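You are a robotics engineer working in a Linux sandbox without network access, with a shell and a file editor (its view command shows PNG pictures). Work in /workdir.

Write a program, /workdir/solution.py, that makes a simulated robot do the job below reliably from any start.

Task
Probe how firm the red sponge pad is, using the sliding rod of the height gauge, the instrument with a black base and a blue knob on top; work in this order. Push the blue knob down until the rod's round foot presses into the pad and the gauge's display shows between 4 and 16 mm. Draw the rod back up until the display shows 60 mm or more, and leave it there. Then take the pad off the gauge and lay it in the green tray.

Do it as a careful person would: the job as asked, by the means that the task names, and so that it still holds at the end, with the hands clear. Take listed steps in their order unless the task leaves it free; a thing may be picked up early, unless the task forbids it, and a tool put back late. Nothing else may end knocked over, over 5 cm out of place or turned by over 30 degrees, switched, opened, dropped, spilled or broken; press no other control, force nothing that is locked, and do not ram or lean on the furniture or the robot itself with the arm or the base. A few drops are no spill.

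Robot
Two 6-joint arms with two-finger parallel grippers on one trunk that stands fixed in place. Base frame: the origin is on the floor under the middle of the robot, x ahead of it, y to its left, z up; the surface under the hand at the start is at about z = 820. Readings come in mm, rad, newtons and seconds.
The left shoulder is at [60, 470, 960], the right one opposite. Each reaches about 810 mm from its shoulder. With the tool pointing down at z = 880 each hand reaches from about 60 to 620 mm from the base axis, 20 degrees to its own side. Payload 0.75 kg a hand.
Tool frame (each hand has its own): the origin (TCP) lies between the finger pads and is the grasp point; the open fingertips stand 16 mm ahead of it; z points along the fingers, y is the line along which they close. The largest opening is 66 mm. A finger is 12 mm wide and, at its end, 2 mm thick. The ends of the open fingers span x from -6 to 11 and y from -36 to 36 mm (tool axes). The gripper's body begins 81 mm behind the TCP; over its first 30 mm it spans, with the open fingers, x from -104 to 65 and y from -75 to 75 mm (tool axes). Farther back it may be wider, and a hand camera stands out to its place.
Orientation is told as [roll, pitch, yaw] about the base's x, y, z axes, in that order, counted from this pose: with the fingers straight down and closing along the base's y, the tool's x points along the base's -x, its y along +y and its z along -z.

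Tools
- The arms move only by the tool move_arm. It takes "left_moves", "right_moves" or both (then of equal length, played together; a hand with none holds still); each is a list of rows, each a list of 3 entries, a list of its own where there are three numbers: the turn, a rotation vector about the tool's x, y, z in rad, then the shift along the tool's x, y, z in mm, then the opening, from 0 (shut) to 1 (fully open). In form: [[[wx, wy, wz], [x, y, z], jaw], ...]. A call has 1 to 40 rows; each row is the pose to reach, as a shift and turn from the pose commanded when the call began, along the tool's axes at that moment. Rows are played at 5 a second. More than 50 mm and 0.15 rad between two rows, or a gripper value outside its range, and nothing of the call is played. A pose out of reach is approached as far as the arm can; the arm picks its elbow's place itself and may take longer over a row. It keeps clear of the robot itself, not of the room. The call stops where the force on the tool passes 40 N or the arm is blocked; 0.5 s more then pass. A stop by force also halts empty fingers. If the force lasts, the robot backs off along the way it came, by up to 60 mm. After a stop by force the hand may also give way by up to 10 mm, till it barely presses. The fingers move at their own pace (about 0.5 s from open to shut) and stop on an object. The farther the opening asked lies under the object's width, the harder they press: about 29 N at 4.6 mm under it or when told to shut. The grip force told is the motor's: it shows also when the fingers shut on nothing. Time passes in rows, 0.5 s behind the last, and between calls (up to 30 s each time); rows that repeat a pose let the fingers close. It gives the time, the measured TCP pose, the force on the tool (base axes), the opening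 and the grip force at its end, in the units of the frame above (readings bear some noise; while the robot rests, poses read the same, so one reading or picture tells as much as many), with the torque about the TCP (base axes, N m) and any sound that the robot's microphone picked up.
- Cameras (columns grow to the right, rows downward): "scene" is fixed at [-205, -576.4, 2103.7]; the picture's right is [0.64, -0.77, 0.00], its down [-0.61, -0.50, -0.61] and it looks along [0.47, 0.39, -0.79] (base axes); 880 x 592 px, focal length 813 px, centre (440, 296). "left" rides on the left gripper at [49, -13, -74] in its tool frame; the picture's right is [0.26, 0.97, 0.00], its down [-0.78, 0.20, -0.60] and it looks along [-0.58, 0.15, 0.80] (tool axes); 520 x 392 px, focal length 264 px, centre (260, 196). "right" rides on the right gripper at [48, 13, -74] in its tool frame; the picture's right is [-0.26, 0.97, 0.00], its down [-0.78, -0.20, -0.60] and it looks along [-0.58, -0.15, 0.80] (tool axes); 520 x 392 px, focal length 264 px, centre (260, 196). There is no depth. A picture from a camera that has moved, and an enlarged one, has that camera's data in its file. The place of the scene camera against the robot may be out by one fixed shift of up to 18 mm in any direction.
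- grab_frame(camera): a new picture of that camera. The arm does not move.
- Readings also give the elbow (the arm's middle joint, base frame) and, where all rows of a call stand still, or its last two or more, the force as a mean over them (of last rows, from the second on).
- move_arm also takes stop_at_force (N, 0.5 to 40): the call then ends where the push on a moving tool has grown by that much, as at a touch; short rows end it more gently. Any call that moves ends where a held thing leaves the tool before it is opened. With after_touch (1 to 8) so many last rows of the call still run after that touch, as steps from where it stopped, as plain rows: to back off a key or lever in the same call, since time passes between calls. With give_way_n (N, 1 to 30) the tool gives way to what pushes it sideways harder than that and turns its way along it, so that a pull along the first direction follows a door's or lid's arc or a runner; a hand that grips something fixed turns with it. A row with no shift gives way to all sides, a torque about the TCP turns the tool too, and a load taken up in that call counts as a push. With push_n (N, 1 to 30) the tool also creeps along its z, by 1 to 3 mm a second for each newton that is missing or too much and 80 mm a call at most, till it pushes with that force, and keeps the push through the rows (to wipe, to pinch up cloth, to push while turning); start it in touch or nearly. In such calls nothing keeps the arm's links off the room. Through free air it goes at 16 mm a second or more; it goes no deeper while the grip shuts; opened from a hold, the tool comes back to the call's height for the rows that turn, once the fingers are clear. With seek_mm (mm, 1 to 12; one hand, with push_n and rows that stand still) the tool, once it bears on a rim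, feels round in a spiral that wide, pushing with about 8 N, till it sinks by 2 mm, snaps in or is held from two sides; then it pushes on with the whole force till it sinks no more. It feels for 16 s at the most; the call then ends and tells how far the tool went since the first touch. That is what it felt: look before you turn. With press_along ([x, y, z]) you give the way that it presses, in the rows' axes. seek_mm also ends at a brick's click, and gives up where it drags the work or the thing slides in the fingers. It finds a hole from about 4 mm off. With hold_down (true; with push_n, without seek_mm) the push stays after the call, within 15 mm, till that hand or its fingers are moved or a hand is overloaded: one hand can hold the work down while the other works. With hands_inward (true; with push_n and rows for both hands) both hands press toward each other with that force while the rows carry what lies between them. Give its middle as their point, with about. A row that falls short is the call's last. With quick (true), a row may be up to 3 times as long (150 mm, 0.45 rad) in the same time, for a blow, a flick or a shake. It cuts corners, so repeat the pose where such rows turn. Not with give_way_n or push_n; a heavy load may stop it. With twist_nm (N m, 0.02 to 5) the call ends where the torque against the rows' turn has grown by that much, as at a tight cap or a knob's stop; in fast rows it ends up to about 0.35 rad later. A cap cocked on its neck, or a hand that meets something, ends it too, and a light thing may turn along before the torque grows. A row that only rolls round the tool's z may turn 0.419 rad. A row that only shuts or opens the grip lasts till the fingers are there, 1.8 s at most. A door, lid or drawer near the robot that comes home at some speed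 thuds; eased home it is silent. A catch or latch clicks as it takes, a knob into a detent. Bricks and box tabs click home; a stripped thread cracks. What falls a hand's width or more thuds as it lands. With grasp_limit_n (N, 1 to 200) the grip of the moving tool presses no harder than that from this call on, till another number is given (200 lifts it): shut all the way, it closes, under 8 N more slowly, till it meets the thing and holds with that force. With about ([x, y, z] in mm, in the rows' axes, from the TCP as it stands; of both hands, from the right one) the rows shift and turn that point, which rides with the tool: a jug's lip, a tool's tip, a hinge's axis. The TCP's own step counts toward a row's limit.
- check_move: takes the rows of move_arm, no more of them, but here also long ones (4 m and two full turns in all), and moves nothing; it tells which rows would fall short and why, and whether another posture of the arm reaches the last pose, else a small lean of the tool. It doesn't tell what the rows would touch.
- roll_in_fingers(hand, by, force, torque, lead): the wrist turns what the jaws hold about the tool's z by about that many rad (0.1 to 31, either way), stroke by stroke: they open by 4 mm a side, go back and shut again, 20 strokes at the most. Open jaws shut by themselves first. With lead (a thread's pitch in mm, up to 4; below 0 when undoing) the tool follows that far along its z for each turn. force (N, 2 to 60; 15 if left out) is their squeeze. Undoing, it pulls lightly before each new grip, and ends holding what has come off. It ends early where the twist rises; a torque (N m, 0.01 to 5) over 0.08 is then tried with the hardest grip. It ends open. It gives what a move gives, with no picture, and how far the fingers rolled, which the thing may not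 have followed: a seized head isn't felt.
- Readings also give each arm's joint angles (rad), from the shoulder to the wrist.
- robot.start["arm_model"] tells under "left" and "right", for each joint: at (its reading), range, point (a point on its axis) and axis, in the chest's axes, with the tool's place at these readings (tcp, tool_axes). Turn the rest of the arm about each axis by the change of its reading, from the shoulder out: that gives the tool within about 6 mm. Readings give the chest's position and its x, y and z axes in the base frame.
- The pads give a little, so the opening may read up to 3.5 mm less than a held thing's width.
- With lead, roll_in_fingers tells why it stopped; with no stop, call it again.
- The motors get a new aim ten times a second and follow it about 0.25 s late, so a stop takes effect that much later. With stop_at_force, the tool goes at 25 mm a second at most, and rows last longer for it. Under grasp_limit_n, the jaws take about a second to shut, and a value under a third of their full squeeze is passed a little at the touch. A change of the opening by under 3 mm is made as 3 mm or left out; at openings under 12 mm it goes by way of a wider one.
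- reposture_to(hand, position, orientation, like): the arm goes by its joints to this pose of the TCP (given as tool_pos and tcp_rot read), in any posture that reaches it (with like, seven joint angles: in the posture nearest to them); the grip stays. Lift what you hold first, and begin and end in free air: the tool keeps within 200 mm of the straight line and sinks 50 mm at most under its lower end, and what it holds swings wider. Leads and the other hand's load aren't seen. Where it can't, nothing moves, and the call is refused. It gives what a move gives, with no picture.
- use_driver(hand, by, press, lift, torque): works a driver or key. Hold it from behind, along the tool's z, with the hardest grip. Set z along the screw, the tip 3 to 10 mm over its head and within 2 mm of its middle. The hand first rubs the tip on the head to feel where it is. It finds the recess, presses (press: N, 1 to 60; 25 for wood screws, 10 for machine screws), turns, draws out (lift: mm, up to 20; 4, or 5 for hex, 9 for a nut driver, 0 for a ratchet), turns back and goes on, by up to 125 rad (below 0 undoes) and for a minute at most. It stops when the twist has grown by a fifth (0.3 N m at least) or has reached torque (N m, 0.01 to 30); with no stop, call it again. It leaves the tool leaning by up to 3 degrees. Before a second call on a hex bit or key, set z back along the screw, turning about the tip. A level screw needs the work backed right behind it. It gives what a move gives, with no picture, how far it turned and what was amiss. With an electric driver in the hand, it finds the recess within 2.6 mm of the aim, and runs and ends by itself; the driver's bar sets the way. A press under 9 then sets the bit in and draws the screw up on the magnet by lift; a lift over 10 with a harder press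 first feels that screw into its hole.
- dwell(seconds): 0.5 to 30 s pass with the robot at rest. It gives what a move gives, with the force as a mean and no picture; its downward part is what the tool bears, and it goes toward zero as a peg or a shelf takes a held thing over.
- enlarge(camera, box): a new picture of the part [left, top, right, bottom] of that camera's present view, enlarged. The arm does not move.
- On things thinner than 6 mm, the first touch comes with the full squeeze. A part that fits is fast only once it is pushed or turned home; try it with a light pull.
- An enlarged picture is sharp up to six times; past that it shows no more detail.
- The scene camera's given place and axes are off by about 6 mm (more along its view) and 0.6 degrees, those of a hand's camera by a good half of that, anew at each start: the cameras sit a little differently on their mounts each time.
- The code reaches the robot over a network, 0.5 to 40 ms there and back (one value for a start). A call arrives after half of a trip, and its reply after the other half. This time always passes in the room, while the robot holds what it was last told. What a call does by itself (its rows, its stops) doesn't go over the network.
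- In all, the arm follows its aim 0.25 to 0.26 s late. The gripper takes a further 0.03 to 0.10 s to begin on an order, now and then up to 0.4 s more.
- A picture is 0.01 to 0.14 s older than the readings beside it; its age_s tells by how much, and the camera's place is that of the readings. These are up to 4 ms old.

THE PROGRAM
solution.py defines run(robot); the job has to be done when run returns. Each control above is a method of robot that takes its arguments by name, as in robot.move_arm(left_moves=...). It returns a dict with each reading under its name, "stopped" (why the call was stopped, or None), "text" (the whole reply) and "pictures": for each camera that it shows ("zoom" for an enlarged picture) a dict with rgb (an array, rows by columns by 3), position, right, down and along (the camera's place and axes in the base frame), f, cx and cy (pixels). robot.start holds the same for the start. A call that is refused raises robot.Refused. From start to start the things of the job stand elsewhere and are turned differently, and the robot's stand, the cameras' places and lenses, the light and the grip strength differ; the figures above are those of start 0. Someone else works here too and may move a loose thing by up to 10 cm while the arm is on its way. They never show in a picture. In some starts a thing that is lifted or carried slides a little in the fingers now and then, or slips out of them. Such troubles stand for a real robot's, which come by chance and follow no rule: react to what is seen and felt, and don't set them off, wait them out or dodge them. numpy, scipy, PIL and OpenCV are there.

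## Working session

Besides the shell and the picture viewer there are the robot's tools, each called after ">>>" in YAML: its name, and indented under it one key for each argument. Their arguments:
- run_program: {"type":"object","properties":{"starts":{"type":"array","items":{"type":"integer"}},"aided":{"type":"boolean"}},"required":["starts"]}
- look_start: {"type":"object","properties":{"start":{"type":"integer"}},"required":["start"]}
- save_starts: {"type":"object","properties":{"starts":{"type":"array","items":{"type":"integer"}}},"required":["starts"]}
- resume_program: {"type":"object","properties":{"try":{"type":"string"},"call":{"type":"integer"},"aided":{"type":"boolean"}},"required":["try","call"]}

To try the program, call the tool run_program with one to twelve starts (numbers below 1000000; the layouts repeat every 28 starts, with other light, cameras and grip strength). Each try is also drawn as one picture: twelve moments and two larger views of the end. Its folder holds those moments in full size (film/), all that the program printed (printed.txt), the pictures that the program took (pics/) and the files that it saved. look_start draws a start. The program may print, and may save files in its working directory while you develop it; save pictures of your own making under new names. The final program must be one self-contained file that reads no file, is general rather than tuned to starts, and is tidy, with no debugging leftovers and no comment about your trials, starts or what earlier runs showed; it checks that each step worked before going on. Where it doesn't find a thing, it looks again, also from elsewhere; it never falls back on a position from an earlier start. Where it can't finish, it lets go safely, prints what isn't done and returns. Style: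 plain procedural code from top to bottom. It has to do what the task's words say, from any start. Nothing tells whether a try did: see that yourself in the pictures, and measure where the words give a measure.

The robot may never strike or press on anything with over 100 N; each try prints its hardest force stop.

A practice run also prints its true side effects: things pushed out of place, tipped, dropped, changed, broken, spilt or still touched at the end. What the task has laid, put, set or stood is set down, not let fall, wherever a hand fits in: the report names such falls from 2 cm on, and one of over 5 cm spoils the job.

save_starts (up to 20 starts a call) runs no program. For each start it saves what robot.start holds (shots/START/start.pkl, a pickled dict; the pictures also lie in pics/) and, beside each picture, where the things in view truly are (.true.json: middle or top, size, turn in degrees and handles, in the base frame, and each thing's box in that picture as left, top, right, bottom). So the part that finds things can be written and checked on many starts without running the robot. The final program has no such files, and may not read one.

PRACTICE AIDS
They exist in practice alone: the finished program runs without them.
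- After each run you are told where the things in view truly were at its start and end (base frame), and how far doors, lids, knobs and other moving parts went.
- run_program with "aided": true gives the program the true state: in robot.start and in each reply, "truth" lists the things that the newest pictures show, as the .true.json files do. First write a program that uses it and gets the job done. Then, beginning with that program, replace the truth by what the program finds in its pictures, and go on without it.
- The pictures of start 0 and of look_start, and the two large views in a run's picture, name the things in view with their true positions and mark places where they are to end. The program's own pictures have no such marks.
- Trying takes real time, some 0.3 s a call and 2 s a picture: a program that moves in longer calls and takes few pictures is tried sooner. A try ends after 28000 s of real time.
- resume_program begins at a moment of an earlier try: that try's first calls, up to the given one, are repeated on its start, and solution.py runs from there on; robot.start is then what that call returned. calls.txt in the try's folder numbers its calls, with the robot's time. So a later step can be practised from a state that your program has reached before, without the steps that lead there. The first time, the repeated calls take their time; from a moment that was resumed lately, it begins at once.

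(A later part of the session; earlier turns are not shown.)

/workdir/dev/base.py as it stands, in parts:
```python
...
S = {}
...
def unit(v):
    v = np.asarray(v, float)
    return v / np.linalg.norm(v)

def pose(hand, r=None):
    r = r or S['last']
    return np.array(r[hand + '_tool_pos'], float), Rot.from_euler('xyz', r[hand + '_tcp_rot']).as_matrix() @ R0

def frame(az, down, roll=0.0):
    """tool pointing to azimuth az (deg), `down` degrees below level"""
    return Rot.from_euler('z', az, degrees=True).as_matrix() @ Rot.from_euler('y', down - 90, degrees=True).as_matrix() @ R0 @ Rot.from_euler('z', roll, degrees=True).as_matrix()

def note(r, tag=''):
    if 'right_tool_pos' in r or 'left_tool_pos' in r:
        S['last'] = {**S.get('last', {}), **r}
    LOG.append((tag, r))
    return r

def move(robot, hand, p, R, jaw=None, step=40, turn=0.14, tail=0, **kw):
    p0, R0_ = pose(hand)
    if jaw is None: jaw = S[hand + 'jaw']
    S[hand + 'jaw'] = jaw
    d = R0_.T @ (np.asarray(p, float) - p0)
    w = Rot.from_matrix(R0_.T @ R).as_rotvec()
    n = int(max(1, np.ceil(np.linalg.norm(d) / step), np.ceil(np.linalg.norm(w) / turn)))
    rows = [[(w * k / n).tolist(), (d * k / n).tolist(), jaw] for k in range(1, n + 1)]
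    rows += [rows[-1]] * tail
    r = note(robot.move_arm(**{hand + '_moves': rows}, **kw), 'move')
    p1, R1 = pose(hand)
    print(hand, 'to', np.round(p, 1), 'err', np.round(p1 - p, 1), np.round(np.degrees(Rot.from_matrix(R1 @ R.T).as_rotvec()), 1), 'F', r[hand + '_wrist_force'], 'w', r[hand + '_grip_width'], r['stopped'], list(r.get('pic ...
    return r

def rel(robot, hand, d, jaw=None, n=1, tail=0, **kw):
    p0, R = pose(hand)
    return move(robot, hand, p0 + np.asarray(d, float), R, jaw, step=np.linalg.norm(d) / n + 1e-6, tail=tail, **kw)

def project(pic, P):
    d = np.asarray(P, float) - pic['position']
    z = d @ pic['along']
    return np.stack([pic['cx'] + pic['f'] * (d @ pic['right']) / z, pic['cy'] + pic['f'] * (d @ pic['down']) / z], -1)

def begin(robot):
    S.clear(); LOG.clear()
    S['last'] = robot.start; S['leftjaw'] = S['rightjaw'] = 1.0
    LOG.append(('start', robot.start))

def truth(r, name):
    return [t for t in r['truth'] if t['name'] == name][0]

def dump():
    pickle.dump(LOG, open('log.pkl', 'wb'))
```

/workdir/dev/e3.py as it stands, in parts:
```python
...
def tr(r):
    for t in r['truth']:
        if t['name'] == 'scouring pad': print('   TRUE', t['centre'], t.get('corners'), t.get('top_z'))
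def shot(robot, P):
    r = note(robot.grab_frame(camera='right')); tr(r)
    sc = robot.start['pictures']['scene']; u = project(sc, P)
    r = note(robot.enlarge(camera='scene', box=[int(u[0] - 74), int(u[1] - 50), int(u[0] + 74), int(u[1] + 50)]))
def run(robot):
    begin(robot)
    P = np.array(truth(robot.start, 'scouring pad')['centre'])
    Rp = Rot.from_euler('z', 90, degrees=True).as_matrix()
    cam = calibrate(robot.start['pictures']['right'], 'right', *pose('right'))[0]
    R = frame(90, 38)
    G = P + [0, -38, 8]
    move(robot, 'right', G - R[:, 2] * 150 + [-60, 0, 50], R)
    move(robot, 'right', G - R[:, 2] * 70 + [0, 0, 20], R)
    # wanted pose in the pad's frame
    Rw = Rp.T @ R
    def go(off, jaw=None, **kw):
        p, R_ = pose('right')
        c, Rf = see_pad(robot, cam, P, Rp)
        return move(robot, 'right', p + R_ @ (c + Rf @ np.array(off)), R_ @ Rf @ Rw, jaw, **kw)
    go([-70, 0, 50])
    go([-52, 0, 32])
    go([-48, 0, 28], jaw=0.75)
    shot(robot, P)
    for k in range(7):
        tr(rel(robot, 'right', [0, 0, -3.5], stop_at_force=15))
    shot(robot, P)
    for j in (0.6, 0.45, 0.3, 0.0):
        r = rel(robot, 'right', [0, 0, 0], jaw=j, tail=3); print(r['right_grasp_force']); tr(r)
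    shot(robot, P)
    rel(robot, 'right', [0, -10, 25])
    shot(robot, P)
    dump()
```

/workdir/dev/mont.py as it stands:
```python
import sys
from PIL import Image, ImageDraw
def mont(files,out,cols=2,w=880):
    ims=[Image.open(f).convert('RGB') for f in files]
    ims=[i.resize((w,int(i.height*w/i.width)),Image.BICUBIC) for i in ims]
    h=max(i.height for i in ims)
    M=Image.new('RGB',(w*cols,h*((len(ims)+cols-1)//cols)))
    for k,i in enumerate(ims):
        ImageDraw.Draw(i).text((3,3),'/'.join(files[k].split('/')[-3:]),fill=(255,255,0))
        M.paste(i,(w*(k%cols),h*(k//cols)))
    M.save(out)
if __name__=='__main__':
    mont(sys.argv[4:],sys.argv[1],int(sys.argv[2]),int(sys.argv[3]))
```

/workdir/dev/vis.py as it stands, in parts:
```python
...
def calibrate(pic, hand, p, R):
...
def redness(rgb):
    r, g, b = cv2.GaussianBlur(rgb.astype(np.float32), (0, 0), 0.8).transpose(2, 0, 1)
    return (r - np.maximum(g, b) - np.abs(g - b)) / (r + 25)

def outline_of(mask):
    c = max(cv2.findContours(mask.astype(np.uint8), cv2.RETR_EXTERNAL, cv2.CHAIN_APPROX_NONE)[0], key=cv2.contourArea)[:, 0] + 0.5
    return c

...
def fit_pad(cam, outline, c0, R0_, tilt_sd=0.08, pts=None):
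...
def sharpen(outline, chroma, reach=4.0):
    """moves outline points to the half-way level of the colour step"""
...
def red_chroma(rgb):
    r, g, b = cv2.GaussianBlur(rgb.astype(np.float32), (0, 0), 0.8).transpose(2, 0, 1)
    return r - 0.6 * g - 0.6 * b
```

>>> run_program:
  starts: [1]
  aided: true

```text
start 1: the program ran to its end; ended at 21 s after 28 calls; force stops 0; side effects: none; picture: runs/005_start1/film.png
truly, at the start (base frame, mm): gauge plunger middle [533.0, -210.0, 1026.0], slid to 1.3 (shut 0.0, open 70.0); scouring pad middle [513.0, -210.0, 868.0]; green tray top [357.0, 209.0, 823.0], turned -8.0 degrees; green tray middle [357.0, 209.0, 840.0], turned -8.0 degrees
truly, at the end (base frame, mm): gauge plunger middle [533.0, -210.0, 1026.0], slid to 1.5 (shut 0.0, open 70.0); scouring pad middle [515.0, -213.0, 868.0]; green tray top [357.0, 209.0, 823.0], turned -8.0 degrees; height gauge middle [560.0, -210.0, 960.0], turned -90.0 degrees; stud middle [691.0, -228.0, 827.0], turned -25.0 degrees; hole gauge middle [690.0, -360.0, 835.0], turned -90.0 degrees; stud middle [705.0, -166.0, 827.0], turned 120.0 degrees; stud middle [649.0, -89.0, 841.0], turned 88.0 degrees; stud middle [638.0, -80.0, 831.0], turned 175.0 degrees; stud middle [653.0, -80.0, 831.0], turned -5.0 degrees; stud middle [740.0, -218.0, 827.0], turned -170.0 degrees; steel cup middle [660.0, -80.0, 845.0], turned -90.0 degrees; stud middle [661.0, -75.0, 840.0], turned -87.0 degrees; stud middle [667.0, -80.0, 831.0], turned 175.0 degrees; brass nut middle [668.0, -454.0, 830.0], turned -87.0 degrees; stud middle [682.0, -80.0, 831.0], turned -5.0 degrees
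truly, parts that move: gauge plunger slides from 0 (shut) to 70 (open) mm: 1.3 at the start, 1.3 to 1.5 on the way, 1.5 at the end; upper bench drawer slides from 0 (shut) to 360 (open) mm: 0 at the start, 0 to 0 on the way, 0 at the end
 -257.9  888.2] err [0.3 0.3 2.4] [ 0.2 -0.4  0. ] F [4.1, -0.7, 9.0] w 49.1 None []
   TRUE [513.0, -210.0, 868.0] [[545.0, -258.0, 865.0], [545.0, -162.0, 869.0], [481.0, -162.0, 869.0], [481.0, -258.0, 860.0]] 876.0
right to [ 516.2 -257.6  887.1] err [0.5 0.3 1.8] [ 0.1 -0.1 -0. ] F [3.3, -0.8, 10.6] w 49.1 None []
   TRUE [513.0, -210.0, 868.0] [[546.0, -257.0, 864.0], [545.0, -162.0, 869.0], [481.0, -162.0, 870.0], [481.0, -258.0, 860.0]] 876.0
right to [ 516.7 -257.3  885.4] err [0.4 0.  2.6] [ 0.2 -0.2 -0.1] F [3.6, -0.6, 10.9] w 49.1 None []
   TRUE [513.0, -210.0, 868.0] [[546.0, -257.0, 863.0], [545.0, -162.0, 870.0], [481.0, -162.0, 871.0], [482.0, -258.0, 861.0]] 877.0
right to [ 517.1 -257.3  884.5] err [0.7 0.2 2.6] [ 0.2 -0.3 -0.1] F [5.5, -1.8, 13.4] w 49.3 None []
   TRUE [514.0, -210.0, 868.0] [[546.0, -257.0, 863.0], [545.0, -162.0, 871.0], [482.0, -162.0, 864.0], [482.0, -258.0, 861.0]] 878.0
   TRUE [514.0, -210.0, 868.0] [[546.0, -257.0, 863.0], [545.0, -162.0, 871.0], [482.0, -162.0, 864.0], [482.0, -258.0, 861.0]] 878.0
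right to [ 517.8 -257.1  887.1] err [ 0.4 -0.1  0.1] [ 0.2  0.  -0.2] F [5.9, -1.6, 12.1] w 40.0 None []
1.3
   TRUE [514.0, -210.0, 869.0] [[545.0, -258.0, 861.0], [545.0, -161.0, 865.0], [482.0, -162.0, 866.0], [485.0, -258.0, 862.0]] 880.0
right to [ 518.2 -257.2  887.2] err [0.1 0.  1.7] [ 0.6  0.3 -0.1] F [-4.7, -0.3, 1.9] w 29.0 stopped in row 1 (right hand): the held thing left the tool; the commanded pose is now the measured one []
2.8
   TRUE [514.0, -210.0, 869.0] [[543.0, -258.0, 862.0], [546.0, -162.0, 865.0], [482.0, -161.0, 867.0], [488.0, -258.0, 864.0]] 880.0
right to [ 518.3 -257.2  888.9] err [0.8 0.3 0.9] [ 0.3 -0.1 -0.2] F [0.3, -1.2, 3.8] w 20.0 None []
3.3
   TRUE [516.0, -209.0, 870.0] [[542.0, -259.0, 864.0], [547.0, -161.0, 865.0], [483.0, -161.0, 867.0], [493.0, -258.0, 864.0]] 881.0
right to [ 519.1 -256.9  889.8] err [ 0.5 -0.7  0.3] [-0.5 -0.4 -0.1] F [-1.0, -0.3, 1.9] w 0.0 None []
25.6
   TRUE [516.0, -209.0, 869.0] [[546.0, -258.0, 867.0], [549.0, -162.0, 869.0], [485.0, -160.0, 864.0], [483.0, -257.0, 864.0]] 878.0
   TRUE [516.0, -209.0, 869.0] [[546.0, -258.0, 867.0], [549.0, -162.0, 869.0], [485.0, -160.0, 864.0], [483.0, -256.0, 864.0]] 878.0
right to [ 519.6 -267.6  915.1] err [ -4.4   2.  -16.6] [-0.4  1.7  0.4] F [-1.8, 1.0, -8.4] w 0.0 None []
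   TRUE [515.0, -213.0, 868.0] [[550.0, -167.0, 869.0], [486.0, -163.0, 869.0], [480.0, -259.0, 869.0], [544.0, -263.0, 867.0]] 876.0
```

```bash
cd /workdir; head -14 runs/005_start1/printed.txt; python3 dev/mont.py /tmp/a.png 4 500 $(ls runs/005_start1/pics/*.png | tail -n 8)
```

```text
right to [ 453.  -366.2 1018.3] err [-3.8 -2.6 -0.4] [-0.6  0.3 -0.5] F [-15.3, 1.7, -3.8] w 66.0 None []
right to [ 513.  -303.2  939.1] err [ 1.   2.2 -0.7] [0.2 0.4 0.2] F [-16.1, -0.6, 1.7] w 66.0 None []
pad in tool [ -6.8  -2.9 110.5] [ 1.3 -1.   0.7] 1.0 0.18
right to [ 516.2 -280.6  924.4] err [ 2.3 -0.5  3.2] [-0.4 -0.6  0.3] F [-4.6, -1.0, 3.6] w 66.0 None []
pad in tool [-0.7  2.8 88.1] [ 1.3 -1.   0.7] 1.0 0.19
right to [ 516.  -263.1  905.8] err [3.  1.9 3.2] [ 0.6 -0.5  0.4] F [4.4, -1.1, 5.1] w 66.0 None []
pad in tool [-2.2  2.4 61.1] [ 1.4 -0.9  0.6] 1.0 0.35
right to [ 516.6 -259.3  901.4] err [-1.1  0.4 -2.1] [-0.4 -0.1 -0.3] F [5.4, -0.5, 4.9] w 49.9 None []
   TRUE [513.0, -210.0, 868.0] [[545.0, -258.0, 867.0], [545.0, -162.0, 869.0], [481.0, -162.0, 869.0], [481.0, -258.0, 869.0]] 876.0
right to [ 515.5 -258.9  895.8] err [-0.1  0.1  0.6] [ 0.1  0.3 -0.1] F [-5.2, -1.3, 3.8] w 49.1 None []
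   TRUE [513.0, -210.0, 868.0] [[545.0, -258.0, 866.0], [545.0, -162.0, 869.0], [481.0, -162.0, 869.0], [481.0, -258.0, 868.0]] 876.0
right to [ 515.4 -258.8  892.9] err [-0.2  0.4  1.5] [ 0.1  0.  -0.1] F [-6.6, -1.4, 4.8] w 49.1 None []
   TRUE [513.0, -210.0, 868.0] [[545.0, -258.0, 866.0], [545.0, -162.0, 869.0], [481.0, -162.0, 869.0], [481.0, -258.0, 868.0]] 876.0
right to [ 515.2 -258.4  890.9] err [0.7 0.5 0.8] [ 0.2 -0.1  0.1] F [-3.1, -0.8, 6.4] w 49.1 None []
```

View /tmp/a.png

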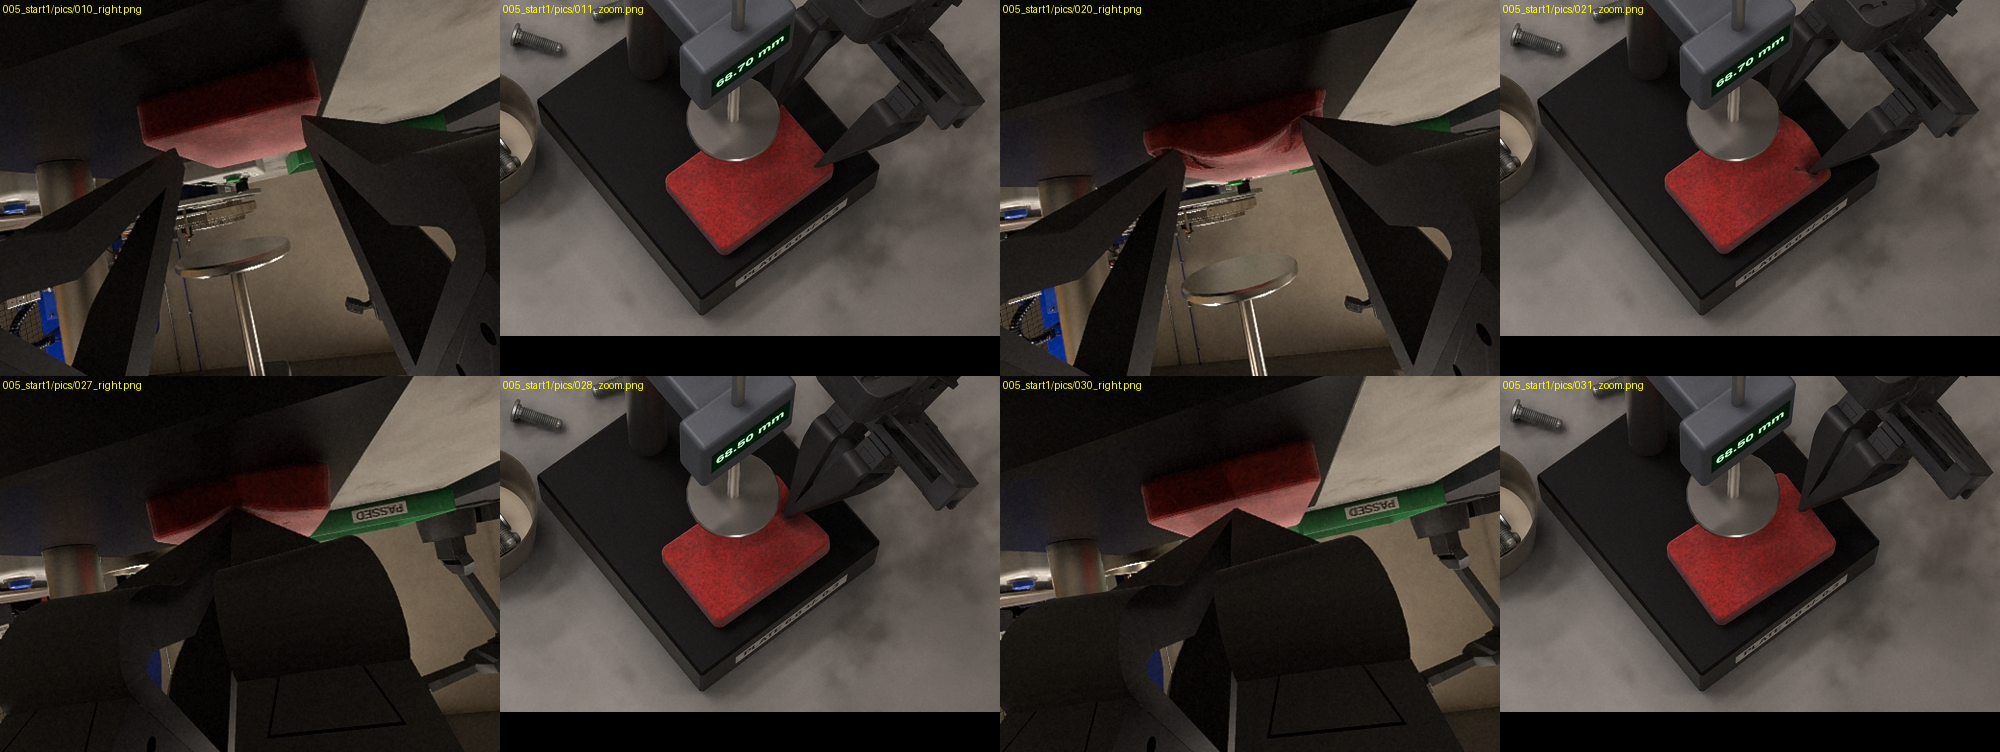

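```bash
cd /workdir; python3 - <<'E'
s=open('dev/e3.py').read()
i=s.index("    go([-70, 0, 50])")
s=s[:i]+'''    go([-70, 0, 50])
    go([-54, 0, 32])
    go([-48, 0, 26])
    shot(robot, P)
    for k in range(3):
        tr(rel(robot, 'right', [0, 1, -7], stop_at_force=12))
    shot(robot, P)
    for j in (0.85, 0.7):
        r = rel(robot, 'right', [0, 0, 0], jaw=j, tail=3); print(r['right_grasp_force']); tr(r)
    shot(robot, P)
    rel(robot, 'right', [0, -25, 25])
    rel(robot, 'right', [0, -25, 15])
    shot(robot, P)
    rel(robot, 'right', [-120, -25, 25])
    shot(robot, P + [-120, -60, 40])
    for j in (0.6, 0.5, 0.4, 0.3):
        r = rel(robot, 'right', [0, 0, 0], jaw=j, tail=3); print(r['right_grasp_force']); tr(r)
    shot(robot, P + [-120, -60, 40])
    dump()
'''
open('dev/e4.py','w').write(s)
E
cat dev/base.py dev/vis.py dev/e4.py > solution.py
```

```text
(no output)
```

>>> run_program:
  starts: [1]
  aided: true

```text
start 1: the program crashed; ended at 14 s after 24 calls; force stops 0; side effects: none; picture: runs/006_start1/film.png
truly, at the start (base frame, mm): gauge plunger middle [533.0, -210.0, 1026.0], slid to 1.3 (shut 0.0, open 70.0); scouring pad middle [513.0, -210.0, 868.0]; green tray top [357.0, 209.0, 823.0], turned -8.0 degrees; green tray middle [357.0, 209.0, 840.0], turned -8.0 degrees
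truly, at the end (base frame, mm): gauge plunger middle [533.0, -210.0, 1026.0], slid to 1.4 (shut 0.0, open 70.0); scouring pad middle [511.0, -193.0, 868.0]; green tray top [357.0, 209.0, 823.0], turned -8.0 degrees; height gauge middle [560.0, -210.0, 960.0], turned -90.0 degrees; hole gauge middle [690.0, -360.0, 835.0], turned -90.0 degrees; stud middle [691.0, -228.0, 827.0], turned -25.0 degrees; brass nut middle [668.0, -454.0, 830.0], turned -87.0 degrees; stud middle [705.0, -166.0, 827.0], turned 120.0 degrees; stud middle [740.0, -218.0, 827.0], turned -170.0 degrees; studded test flange middle [670.0, -500.0, 837.0], turned -87.0 degrees; stud middle [649.0, -89.0, 841.0], turned 88.0 degrees; stud middle [638.0, -80.0, 831.0], turned 175.0 degrees; stud middle [653.0, -80.0, 831.0], turned -5.0 degrees; steel cup middle [660.0, -80.0, 845.0], turned -90.0 degrees; stud middle [661.0, -75.0, 840.0], turned -87.0 degrees; stud middle [667.0, -80.0, 831.0], turned 175.0 degrees
truly, parts that move: gauge plunger slides from 0 (shut) to 70 (open) mm: 1.3 at the start, 1.3 to 1.4 on the way, 1.4 at the end; upper bench drawer slides from 0 (shut) to 360 (open) mm: 0 at the start, 0 to 0 on the way, 0 at the end
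257.2  886.2] err [1.2 0.1 1.1] [ 0.2 -0.2 -0. ] F [-0.1, -2.1, 5.6] w 66.0 None []
   TRUE [514.0, -210.0, 870.0] [[546.0, -256.0, 863.0], [545.0, -162.0, 874.0], [481.0, -163.0, 864.0], [482.0, -259.0, 866.0]] 880.0
right to [ 516.7 -256.1  880.3] err [1.  1.  1.8] [ 0.3 -0.1 -0.3] F [2.5, -0.3, 7.7] w 66.0 None []
   TRUE [537.0, -205.0, 893.0] [[567.0, -163.0, 867.0], [531.0, -154.0, 920.0], [508.0, -247.0, 920.0], [543.0, -255.0, 866.0]] 927.0
   TRUE [537.0, -205.0, 893.0] [[567.0, -163.0, 867.0], [531.0, -154.0, 920.0], [508.0, -247.0, 920.0], [543.0, -255.0, 866.0]] 927.0
right to [ 517.7 -255.1  882.1] err [ 0.   0.7 -0.4] [0.2 0.2 0.1] F [-6.3, -0.9, 7.5] w 56.1 None []
0.1
   TRUE [510.0, -194.0, 868.0] [[556.0, -160.0, 869.0], [497.0, -137.0, 869.0], [463.0, -227.0, 869.0], [523.0, -250.0, 867.0]] 876.0
right to [ 517.7 -254.4  881.7] err [-0.1  0.3  0. ] [ 0.1  0.  -0. ] F [-0.3, -0.2, 7.6] w 46.0 None []
0.1
   TRUE [511.0, -193.0, 868.0] [[557.0, -157.0, 869.0], [496.0, -137.0, 869.0], [466.0, -228.0, 869.0], [527.0, -248.0, 867.0]] 876.0
   TRUE [511.0, -193.0, 868.0] [[557.0, -157.0, 869.0], [496.0, -137.0, 869.0], [466.0, -228.0, 869.0], [527.0, -248.0, 867.0]] 876.0
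right to [ 517.6 -279.1  906.7] err [ -3.4   0.4 -23.1] [-0.7  1.6  0.4] F [14.1, 1.6, -6.3] w 46.0 None []
right to [ 514.2 -303.7  898.6] err [-1.1 -0.1  1.3] [ 0.1 -0.1  0. ] F [17.4, 1.4, -6.7] w 46.0 None []
   TRUE [511.0, -193.0, 868.0] [[557.0, -157.0, 869.0], [496.0, -137.0, 869.0], [466.0, -228.0, 869.0], [527.0, -248.0, 867.0]] 876.0
Traceback (most recent call last):
  File "solution.py", line 202, in run
    rel(robot, 'right', [-120, -25, 25])
    ~~~^^^^^^^^^^^^^^^^^^^^^^^^^^^^^^^^^
  File "solution.py", line 42, in rel
    return move(robot, hand, p0 + np.asarray(d, float), R, jaw, step=np.linalg.norm(d) / n + 1e-6, tail=tail, **kw)
  File "solution.py", line 35, in move
    r = note(robot.move_arm(**{hand + '_moves': rows}, **kw), 'move')
             ~~~~~~~~~~~~~~^^^^^^^^^^^^^^^^^^^^^^^^^^^^^^^^^
Refused: row 1 steps farther than a row can; nothing moved
```

```bash
cd /workdir; d=$(ls -d runs/* | tail -1); cat $d/printed.txt; python3 dev/mont.py /tmp/a.png 4 500 $(ls $d/pics/*.png | tail -n 12)
```

```text
right to [ 453.  -366.2 1018.3] err [-3.8 -2.6 -0.4] [-0.6  0.3 -0.5] F [-15.3, 1.7, -3.8] w 66.0 None []
right to [ 513.  -303.2  939.1] err [ 1.   2.2 -0.7] [0.2 0.4 0.2] F [-16.1, -0.6, 1.7] w 66.0 None []
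pad in tool [ -6.8  -2.9 110.5] [ 1.3 -1.   0.7] 1.0 0.18
right to [ 516.2 -280.6  924.4] err [ 2.3 -0.5  3.2] [-0.4 -0.6  0.3] F [-4.6, -1.0, 3.6] w 66.0 None []
pad in tool [-0.7  2.8 88.1] [ 1.3 -1.   0.7] 1.0 0.19
right to [ 516.  -265.1  905.8] err [3.4 1.5 3. ] [ 0.6 -0.5  0.4] F [4.2, -1.2, 5.0] w 66.0 None []
pad in tool [-3.9  2.8 62.9] [ 1.4 -1.   0.6] 1.0 0.33
right to [ 516.6 -259.2  899.6] err [-0.7  0.6 -0.8] [-0.3 -0.1  0.1] F [5.0, -0.4, 5.3] w 66.0 None []
   TRUE [513.0, -210.0, 868.0] [[545.0, -258.0, 867.0], [545.0, -162.0, 869.0], [481.0, -162.0, 869.0], [481.0, -258.0, 869.0]] 876.0
right to [ 515.9 -257.6  891.8] err [-0.4 -0.6  1.4] [ 0.1  0.2 -0.4] F [-1.2, -2.1, 4.6] w 66.0 None []
   TRUE [513.0, -210.0, 868.0] [[545.0, -258.0, 870.0], [545.0, -162.0, 869.0], [481.0, -162.0, 869.0], [481.0, -258.0, 870.0]] 877.0
right to [ 515.5 -257.2  886.2] err [1.2 0.1 1.1] [ 0.2 -0.2 -0. ] F [-0.1, -2.1, 5.6] w 66.0 None []
   TRUE [514.0, -210.0, 870.0] [[546.0, -256.0, 863.0], [545.0, -162.0, 874.0], [481.0, -163.0, 864.0], [482.0, -259.0, 866.0]] 880.0
right to [ 516.7 -256.1  880.3] err [1.  1.  1.8] [ 0.3 -0.1 -0.3] F [2.5, -0.3, 7.7] w 66.0 None []
   TRUE [537.0, -205.0, 893.0] [[567.0, -163.0, 867.0], [531.0, -154.0, 920.0], [508.0, -247.0, 920.0], [543.0, -255.0, 866.0]] 927.0
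   TRUE [537.0, -205.0, 893.0] [[567.0, -163.0, 867.0], [531.0, -154.0, 920.0], [508.0, -247.0, 920.0], [543.0, -255.0, 866.0]] 927.0
right to [ 517.7 -255.1  882.1] err [ 0.   0.7 -0.4] [0.2 0.2 0.1] F [-6.3, -0.9, 7.5] w 56.1 None []
0.1
   TRUE [510.0, -194.0, 868.0] [[556.0, -160.0, 869.0], [497.0, -137.0, 869.0], [463.0, -227.0, 869.0], [523.0, -250.0, 867.0]] 876.0
right to [ 517.7 -254.4  881.7] err [-0.1  0.3  0. ] [ 0.1  0.  -0. ] F [-0.3, -0.2, 7.6] w 46.0 None []
0.1
   TRUE [511.0, -193.0, 868.0] [[557.0, -157.0, 869.0], [496.0, -137.0, 869.0], [466.0, -228.0, 869.0], [527.0, -248.0, 867.0]] 876.0
   TRUE [511.0, -193.0, 868.0] [[557.0, -157.0, 869.0], [496.0, -137.0, 869.0], [466.0, -228.0, 869.0], [527.0, -248.0, 867.0]] 876.0
right to [ 517.6 -279.1  906.7] err [ -3.4   0.4 -23.1] [-0.7  1.6  0.4] F [14.1, 1.6, -6.3] w 46.0 None []
right to [ 514.2 -303.7  898.6] err [-1.1 -0.1  1.3] [ 0.1 -0.1  0. ] F [17.4, 1.4, -6.7] w 46.0 None []
   TRUE [511.0, -193.0, 868.0] [[557.0, -157.0, 869.0], [496.0, -137.0, 869.0], [466.0, -228.0, 869.0], [527.0, -248.0, 867.0]] 876.0
Traceback (most recent call last):
  File "solution.py", line 202, in run
    rel(robot, 'right', [-120, -25, 25])
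    ~~~^^^^^^^^^^^^^^^^^^^^^^^^^^^^^^^^^
  File "solution.py", line 42, in rel
    return move(robot, hand, p0 + np.asarray(d, float), R, jaw, step=np.linalg.norm(d) / n + 1e-6, tail=tail, **kw)
  File "solution.py", line 35, in move
    r = note(robot.move_arm(**{hand + '_moves': rows}, **kw), 'move')
             ~~~~~~~~~~~~~~^^^^^^^^^^^^^^^^^^^^^^^^^^^^^^^^^
Refused: row 1 steps farther than a row can; nothing moved
```

View /tmp/a.png

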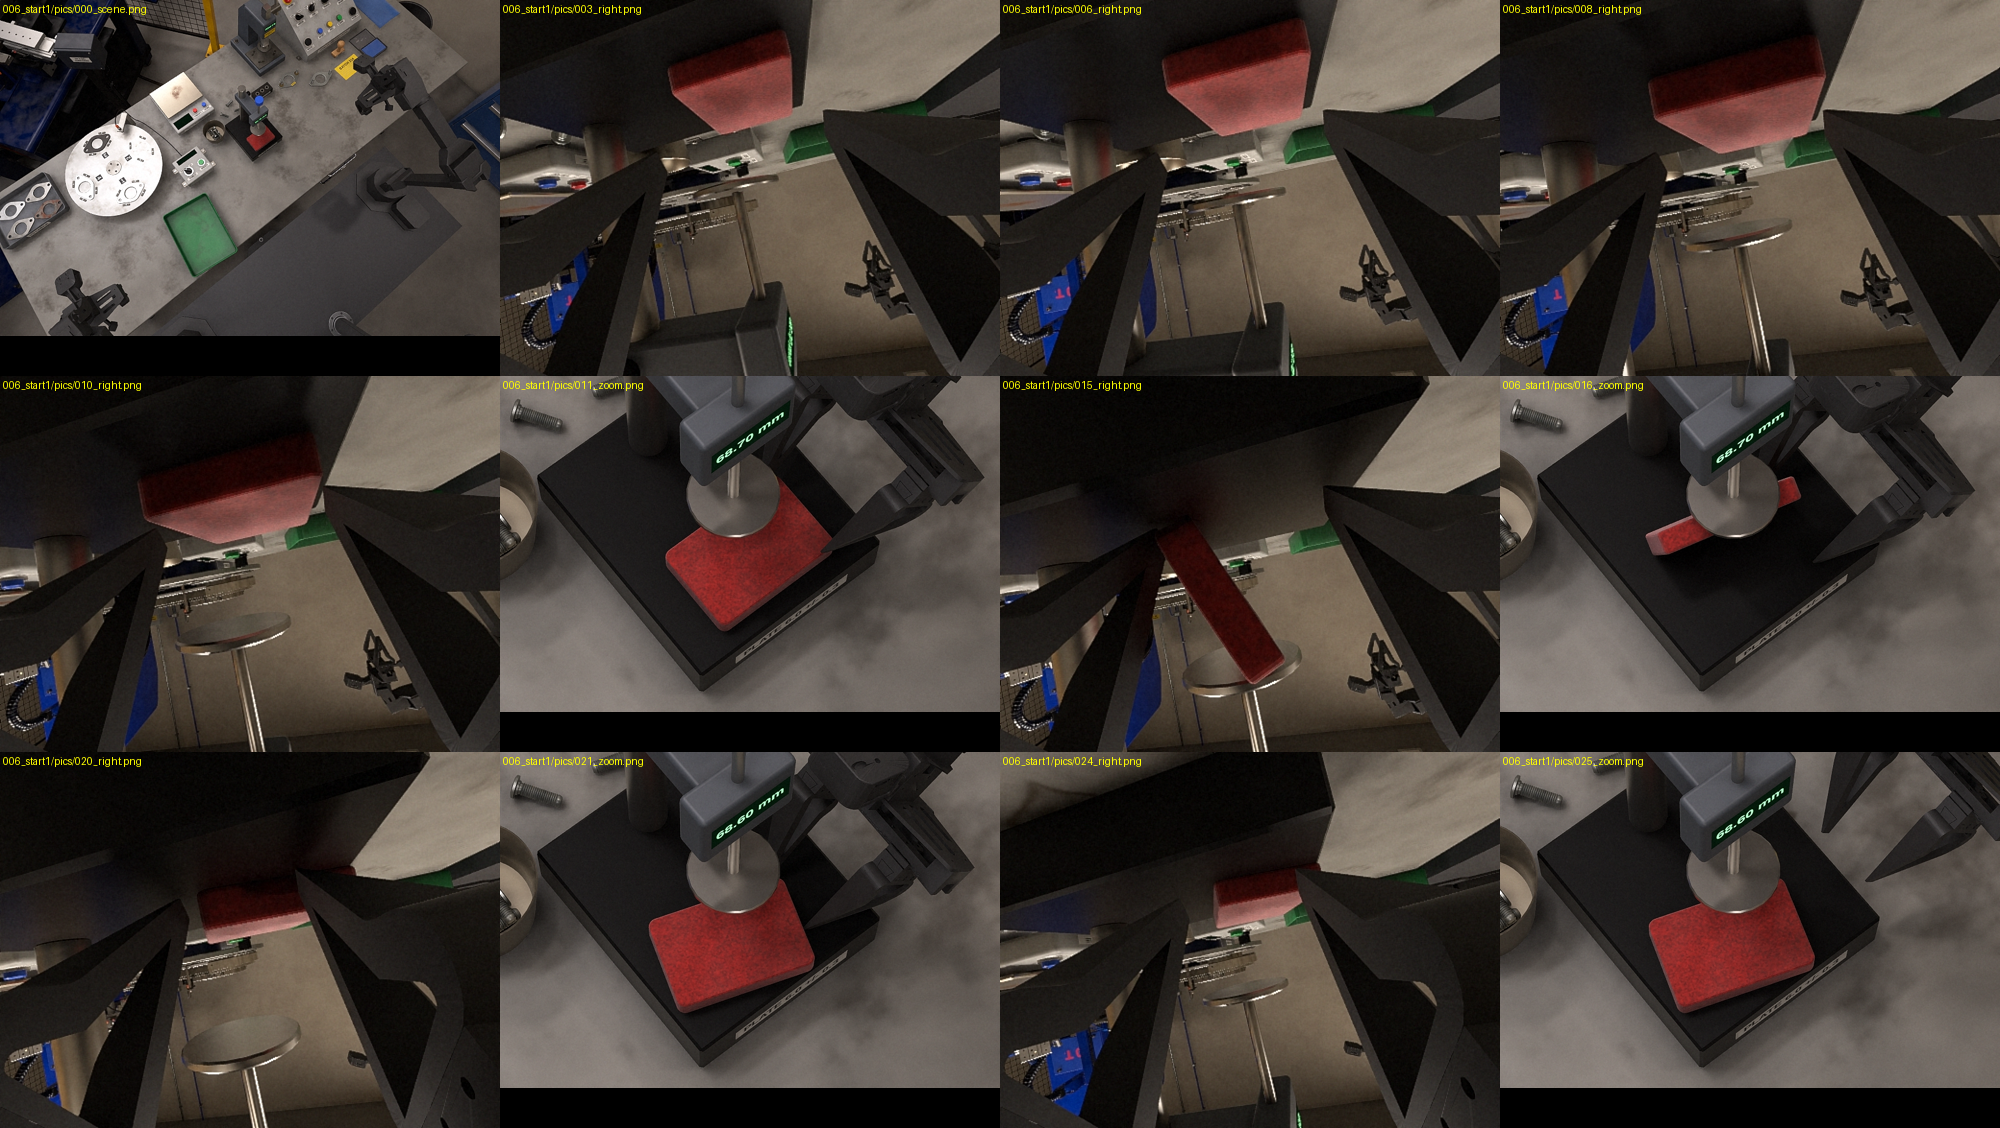

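```bash
cd /workdir; python3 - <<'E'
s=open('dev/base.py').read()
s=s.replace("step=np.linalg.norm(d) / n + 1e-6","step=min(40, np.linalg.norm(d) / n + 1e-6)")
s=s.replace("    print(hand, 'to'","    if S.get('verbose', 1): print(hand, 'to'")
open('dev/base.py','w').write(s)
E
cat > dev/h.py <<'E'
np.set_printoptions(suppress=True,linewidth=200,precision=1)
def Rz(a): return Rot.from_euler('z', a, degrees=True).as_matrix()
def see_pad(robot, cam, P, Rp):
    r = note(robot.grab_frame(camera='right'), 'pad')
    pic = r['pictures']['right']; p, R = pose('right')
    o = sharpen(outline_of(redness(pic['rgb']) > 0.15), red_chroma(pic['rgb']))
    c, Rf, inl, med = fit_pad(cam, o, R.T @ (P - p), R.T @ Rp)
    if S.get('verbose', 1) or inl < .7: print('pad in tool', c, np.degrees(Rot.from_matrix(R @ Rf @ Rp.T).as_rotvec()), round(inl, 2), round(med, 2))
    return p + R @ c, R @ Rf
def padtruth(r):
    for t in r.get('truth', []):
        if t['name'] == 'scouring pad': S['pt'] = t
    return S['pt']
def padpose(t):
    c = np.array(t['corners']); e = c[1] - c[0]; e2 = c[2] - c[1]
    if np.linalg.norm(e2) > np.linalg.norm(e): e = e2
    return np.array(t['centre']), np.degrees(np.arctan2(e[1], e[0]))
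def tr(r):
    t = padtruth(r); print('   TRUE', t['centre'], [c[2] for c in t.get('corners')], t.get('top_z'))
def shot(robot, P, hand=True):
    if hand: padtruth(note(robot.grab_frame(camera='right')))
    sc = robot.start['pictures']['scene']; u = project(sc, P)
    padtruth(note(robot.enlarge(camera='scene', box=[int(u[0] - 74), int(u[1] - 50), int(u[0] + 74), int(u[1] + 50)])))
def goto(robot, p, R, jaw=None, tol=2.5, n=3, **kw):
    for k in range(n):
        r = move(robot, 'right', p, R, jaw, **kw)
        if np.linalg.norm(pose('right')[0] - p) < tol or r['stopped']: break
    return r
TIP = np.array([3.5, 0, 16.5])
E
cat > dev/e5.py <<'E'
def run(robot):
    begin(robot)
    P, yaw = padpose(padtruth(robot.start)); Rp = Rz(90)
    cam = calibrate(robot.start['pictures']['right'], 'right', *pose('right'))[0]
    Rw = frame(-45, 40)
    tip = np.array([-49.5, 33.5, -8]) + 27 * unit([1, -1, 0])
    def want(P, Rp, back, up): return P + Rp @ (tip - Rw @ TIP - Rw[:, 2] * back + [0, 0, up]), Rp @ Rw
    move(robot, 'right', *want(P, Rp, 120, 60))
    goto(robot, *want(P, Rp, 40, 30), n=1)
    for back, up in ((20, 20), (5, 12)):
        P, Rp = see_pad(robot, cam, P, Rp)
        goto(robot, *want(P, Rp, back, up), n=1)
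    goto(robot, *want(P, Rp, 0, 6), n=1)
    shot(robot, P)
    for j in (0.75, 0.6, 0.5):
        r = rel(robot, 'right', [0, 0, 0], jaw=j, tail=2); print(r['right_grasp_force']); tr(r)
    shot(robot, P)
    p, R = pose('right')
    goto(robot, p + [-15, -15, 20], R, n=2)
    shot(robot, P)
    goto(robot, p + [-120, -30, 40], R, n=1)
    shot(robot, P + [-120, -30, 40]); tr({})
    dump()
E
cat dev/base.py dev/vis.py dev/h.py dev/e5.py > solution.py
```

```text
(no output)
```

>>> run_program:
  starts: [1]
  aided: true

```text
start 1: the program ran to its end; ended at 14 s after 21 calls; force stops 0; side effects: scourer is still touched; picture: runs/007_start1/film.png
truly, at the start (base frame, mm): gauge plunger middle [533.0, -210.0, 1026.0], slid to 1.3 (shut 0.0, open 70.0); scouring pad middle [513.0, -210.0, 868.0]; green tray top [357.0, 209.0, 823.0], turned -8.0 degrees; green tray middle [357.0, 209.0, 840.0], turned -8.0 degrees
truly, at the end (base frame, mm): gauge plunger middle [533.0, -210.0, 1026.0], slid to 1.3 (shut 0.0, open 70.0); scouring pad middle [397.0, -240.0, 910.0]; green tray top [357.0, 209.0, 823.0], turned -8.0 degrees; height gauge middle [560.0, -210.0, 960.0], turned -90.0 degrees; stud middle [691.0, -228.0, 827.0], turned -25.0 degrees; hole gauge middle [690.0, -360.0, 835.0], turned -90.0 degrees; stud middle [638.0, -80.0, 831.0], turned 175.0 degrees; stud middle [649.0, -89.0, 841.0], turned 88.0 degrees; stud middle [653.0, -80.0, 831.0], turned -5.0 degrees; brass nut middle [668.0, -454.0, 830.0], turned -87.0 degrees; upper bench drawer middle [425.0, -484.0, 639.0], slid to 0.0 (shut 0.0, open 360.0); stud middle [661.0, -75.0, 840.0], turned -87.0 degrees; steel cup middle [660.0, -80.0, 845.0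], turned -90.0 degrees; stud middle [718.0, -279.0, 827.0], turned 65.0 degrees; stud middle [705.0, -166.0, 827.0], turned 120.0 degrees; stud middle [667.0, -80.0, 831.0], turned 175.0 degrees
truly, parts that move: gauge plunger slides from 0 (shut) to 70 (open) mm: 1.3 at the start, 1.3 to 1.3 on the way, 1.3 at the end; upper bench drawer slides from 0 (shut) to 360 (open) mm: 0 at the start, 0 to 0 on the way, 0 at the end
right to [ 426.2 -312.8 1010.4] err [ 0.1 -1.2  3.6] [-0.3 -0.4  0.4] F [2.0, -1.9, 6.5] w 66.0 None []
right to [ 469.6 -269.4  929. ] err [-1.1  1.3 -6.9] [-0.1  0.5 -0.1] F [-11.4, -5.2, 1.4] w 66.0 None []
pad in tool [-10.5   7.   89.9] [ 0.5 -0.5  0.6] 0.97 0.21
right to [ 484.2 -259.1  909.3] err [-0.8 -0.9  0.9] [-0.2  0.3 -0.6] F [-12.3, -5.2, 2.9] w 66.0 None []
pad in tool [-7.7 11.3 69.4] [-0.  -0.1 -0.1] 0.75 0.35
right to [ 492.3 -251.6  891.7] err [ 1.3 -0.5  0.8] [-0.  -0.2 -0.1] F [-12.1, -5.0, 3.8] w 66.0 None []
right to [ 495.1 -248.8  882.5] err [-0.6  0.3 -0.1] [ 0.1 -0.1  0. ] F [-9.5, -4.1, 4.3] w 66.0 None []
right to [ 494.5 -248.5  882.4] err [ 0.1  0.8 -0.2] [ 0.2  0.  -0.1] F [-10.7, -3.6, 4.2] w 48.2 None []
0.7
   TRUE [512.0, -208.0, 869.0] [864.0, 869.0, 863.0, 869.0] 877.0
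right to [ 494.6 -247.7  882.2] err [-1.   0.3 -0.3] [-0.1  0.3  0.2] F [-9.9, -4.8, 3.0] w 38.7 None []
1.3
   TRUE [511.0, -208.0, 869.0] [863.0, 869.0, 865.0, 870.0] 878.0
right to [ 493.6 -247.4  881.9] err [1.2 0.4 0.9] [ 0.2 -0.3 -0.2] F [-7.2, -2.9, 4.2] w 31.5 None []
2.5
   TRUE [512.0, -208.0, 869.0] [865.0, 870.0, 867.0, 863.0] 880.0
right to [ 479.8 -262.   902.8] err [ 1.   2.  -9.8] [-0.4  0.8  0.2] F [12.7, 5.9, -6.8] w 31.5 None []
right to [ 479.8 -262.   902.8] err [-0.5 -0.1  0. ] [0.  0.2 0.1] F [14.0, 6.4, -5.9] w 31.5 None []
right to [ 374.8 -277.   922.8] err [ 3.4 -1.6  7.2] [ 0.4 -0.6  0.1] F [11.7, 2.1, -3.6] w 31.5 None []
   TRUE [397.0, -240.0, 910.0] [915.0, 906.0, 911.0, 907.0] 927.0
```

```bash
cd /workdir; d=$(ls -d runs/* | tail -1); python3 dev/mont.py /tmp/a.png 4 500 $(ls $d/pics/*.png | tail -n 8)
```

```text
(no output)
```

View /tmp/a.png

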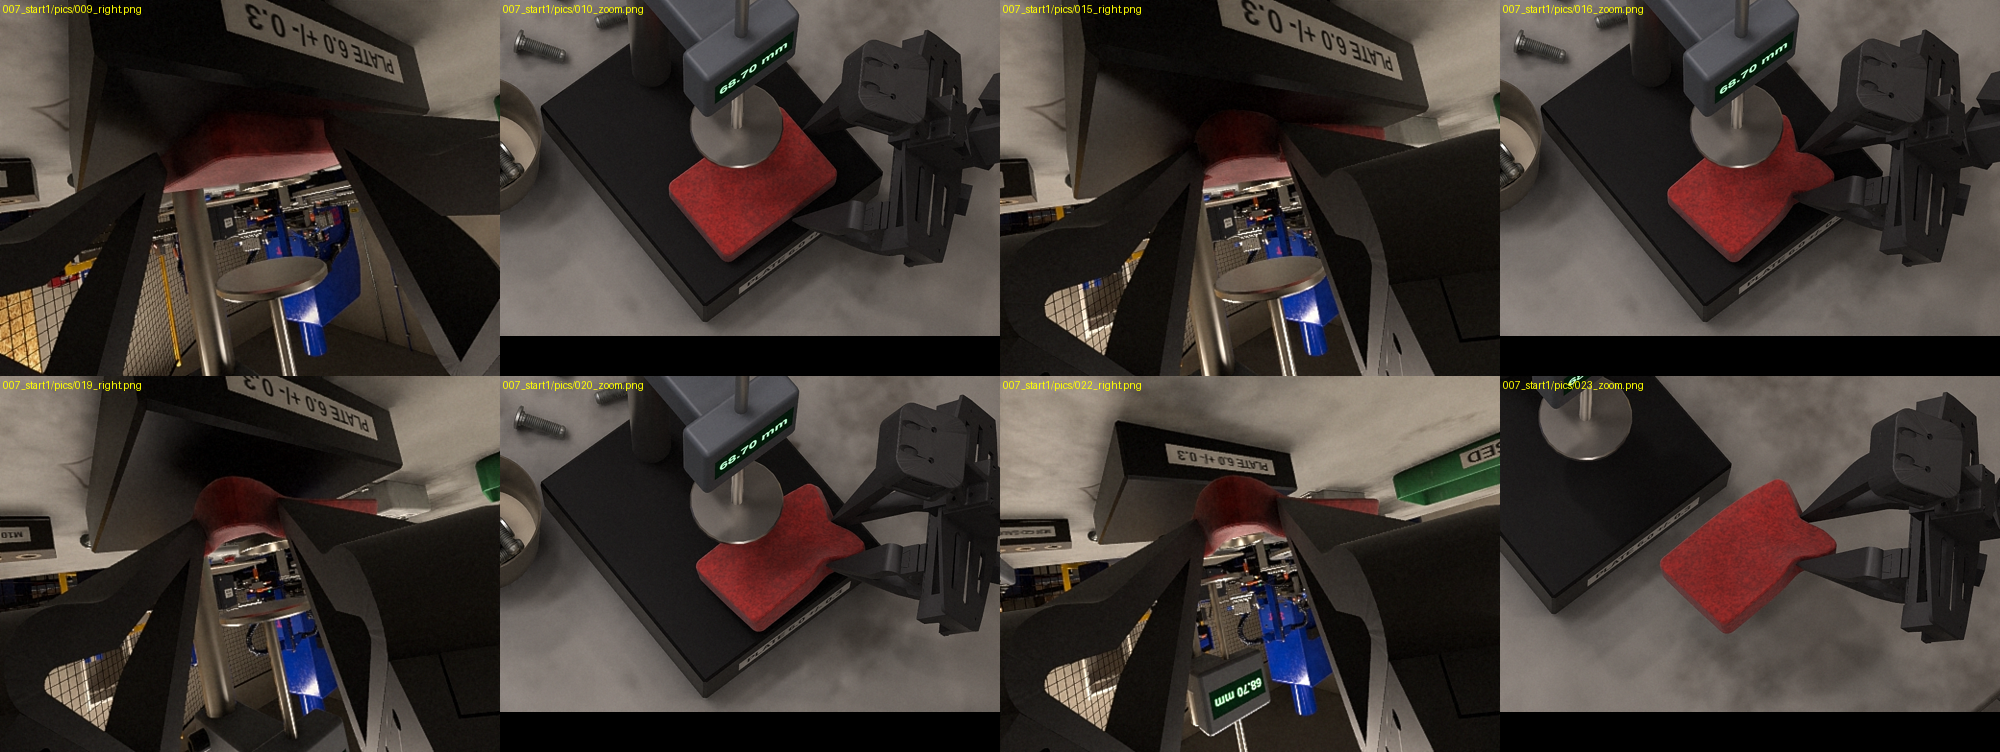

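```bash
cd /workdir; cat >> dev/vis.py <<'E'

def cylinder(radius, height):
    a = np.linspace(0, 2 * np.pi, 36, endpoint=False)
    return np.array([[radius * np.cos(t), radius * np.sin(t), z] for t in a for z in (-height / 2, height / 2)])
KNOB_POINTS = cylinder(14, 16)

def blueness(rgb):
    r, g, b = cv2.GaussianBlur(rgb.astype(np.float32), (0, 0), 0.8).transpose(2, 0, 1)
    return (b - np.maximum(r, g)) / (b + 25)
def blue_chroma(rgb):
    r, g, b = cv2.GaussianBlur(rgb.astype(np.float32), (0, 0), 0.8).transpose(2, 0, 1)
    return b - r

def see_knob(cam, rgb, c0, R0_, pts=None):
    pts = KNOB_POINTS if pts is None else pts
    mask = (blueness(rgb) > 0.2).astype(np.float32)
    uv = project(cam, c0 + pts @ R0_.T); mid = project(cam, c0)
    hull = cv2.convexHull((uv - mid).astype(np.float32))[:, 0]
    dist = (c0 - cam['position']) @ cam['along']
    best = None
    for scale in (0.8, 0.9, 1, 1.1, 1.25):
        n = int(np.abs(hull).max() * scale * 1.3) + 2
        inner, outer = np.zeros((2, 2 * n + 1, 2 * n + 1), np.float32)
        cv2.fillConvexPoly(inner, np.round(hull * scale + n).astype(np.int32), 1)
        cv2.fillConvexPoly(outer, np.round(hull * scale * 1.3 + n).astype(np.int32), 1)
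        outer -= inner
        score = cv2.filter2D(mask, -1, inner / inner.sum() - outer / outer.sum())
        v, u = np.indices(score.shape)
        score[np.hypot(u - mid[0], v - mid[1]) > 50 * cam['f'] / dist] = -1
        k = np.unravel_index(score.argmax(), score.shape)
        if best is None or score[k] > best[0]: best = (score[k], k[1] + .5, k[0] + .5, scale)
    sc, u, v, scale = best
    c = cam['position'] + dist / scale * (cam['along'] + cam['right'] * (u - cam['cx']) / cam['f'] + cam['down'] * (v - cam['cy']) / cam['f'])
    near = np.zeros(mask.shape, np.uint8)
    cv2.fillConvexPoly(near, np.round(hull * scale * 1.3 + [u, v]).astype(np.int32), 1)
    o = sharpen(outline_of(mask * near), blue_chroma(rgb), 3)
    return *fit_pad(cam, o, c, R0_, pts=pts), sc, o
E
cat > dev/t6.py <<'E'
import pickle,sys,time; sys.path.insert(0,'dev')
exec(open('dev/base.py').read()+open('dev/vis.py').read())
np.set_printoptions(suppress=True,linewidth=150,precision=2)
ims=[]
for s in (1,19):
    L=pickle.load(open(f'runs/004_start{s}/log.pkl','rb'))
    K = np.array(truth(L[0][1], 'gauge plunger')['handles'][0])
    cam=calibrate(L[0][1]['pictures']['right'],'right',*pose('right',L[0][1]))[0]
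    for tag,r in L:
        if 'right_tool_pos' in r: last=r
        if tag in('k1','k2'):
            pic=r['pictures']['right']; p,R=pose('right',last)
            for rad,h in ((14,16),(14,18),(14,20)):
                c,Rf,inl,med,sc,o=see_knob(cam,pic['rgb'],R.T@(K-p),R.T,cylinder(rad,h))
                print(s,tag,rad,h,p+R@c-K,np.degrees(Rot.from_matrix(R@Rf).as_rotvec()),round(inl,2),round(med,2),round(sc,2))
E
python3 dev/t6.py; fc-list | grep -i -E "bold" | head -8; find / -name "*.ttf" 2>/dev/null | grep -i -E "bold" | head
```

```text
1 k1 14 16 [-34.49 -14.03  -1.58] [-0.71  1.17 -3.37] 0.56 0.62 0.72
1 k1 14 18 [ 7.01 -9.06 -2.66] [-0.41 -1.25 17.64] 0.85 0.4 0.7
1 k1 14 20 [ 8.46 -8.87 -1.84] [-0.34 -0.73 -1.89] 0.64 0.62 0.7
1 k2 14 16 [ 9.97 -8.47 -1.57] [ -1.99   2.12 -32.84] 1.0 0.27 0.79
1 k2 14 18 [11.41 -8.23 -1.43] [-0.64 -1.82  3.34] 1.0 0.23 0.85
1 k2 14 20 [16.88 -7.43 -0.79] [ 0.05 -1.53  0.1 ] 0.81 1.23 0.78
19 k1 14 16 [-9.09  7.55  1.57] [ -3.01  -1.68 -10.05] 0.77 0.8 0.79
19 k1 14 18 [-2.59 10.03  2.56] [-3.18 -6.04  0.75] 0.67 0.43 0.76
19 k1 14 20 [-3.32  9.92  3.64] [-2.89 -6.75 -1.62] 0.53 1.19 0.7
19 k2 14 16 [-13.28   6.04  -0.07] [-5.28 -5.   -3.22] 0.69 0.91 0.8
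19 k2 14 18 [-4.6   8.07  0.91] [-8.23 -5.59 -0.78] 0.59 0.88 0.78
19 k2 14 20 [-2.34  9.55  0.83] [-8.19 -5.07 -0.68] 0.21 2.46 0.74bash: fc-list: command not found
```

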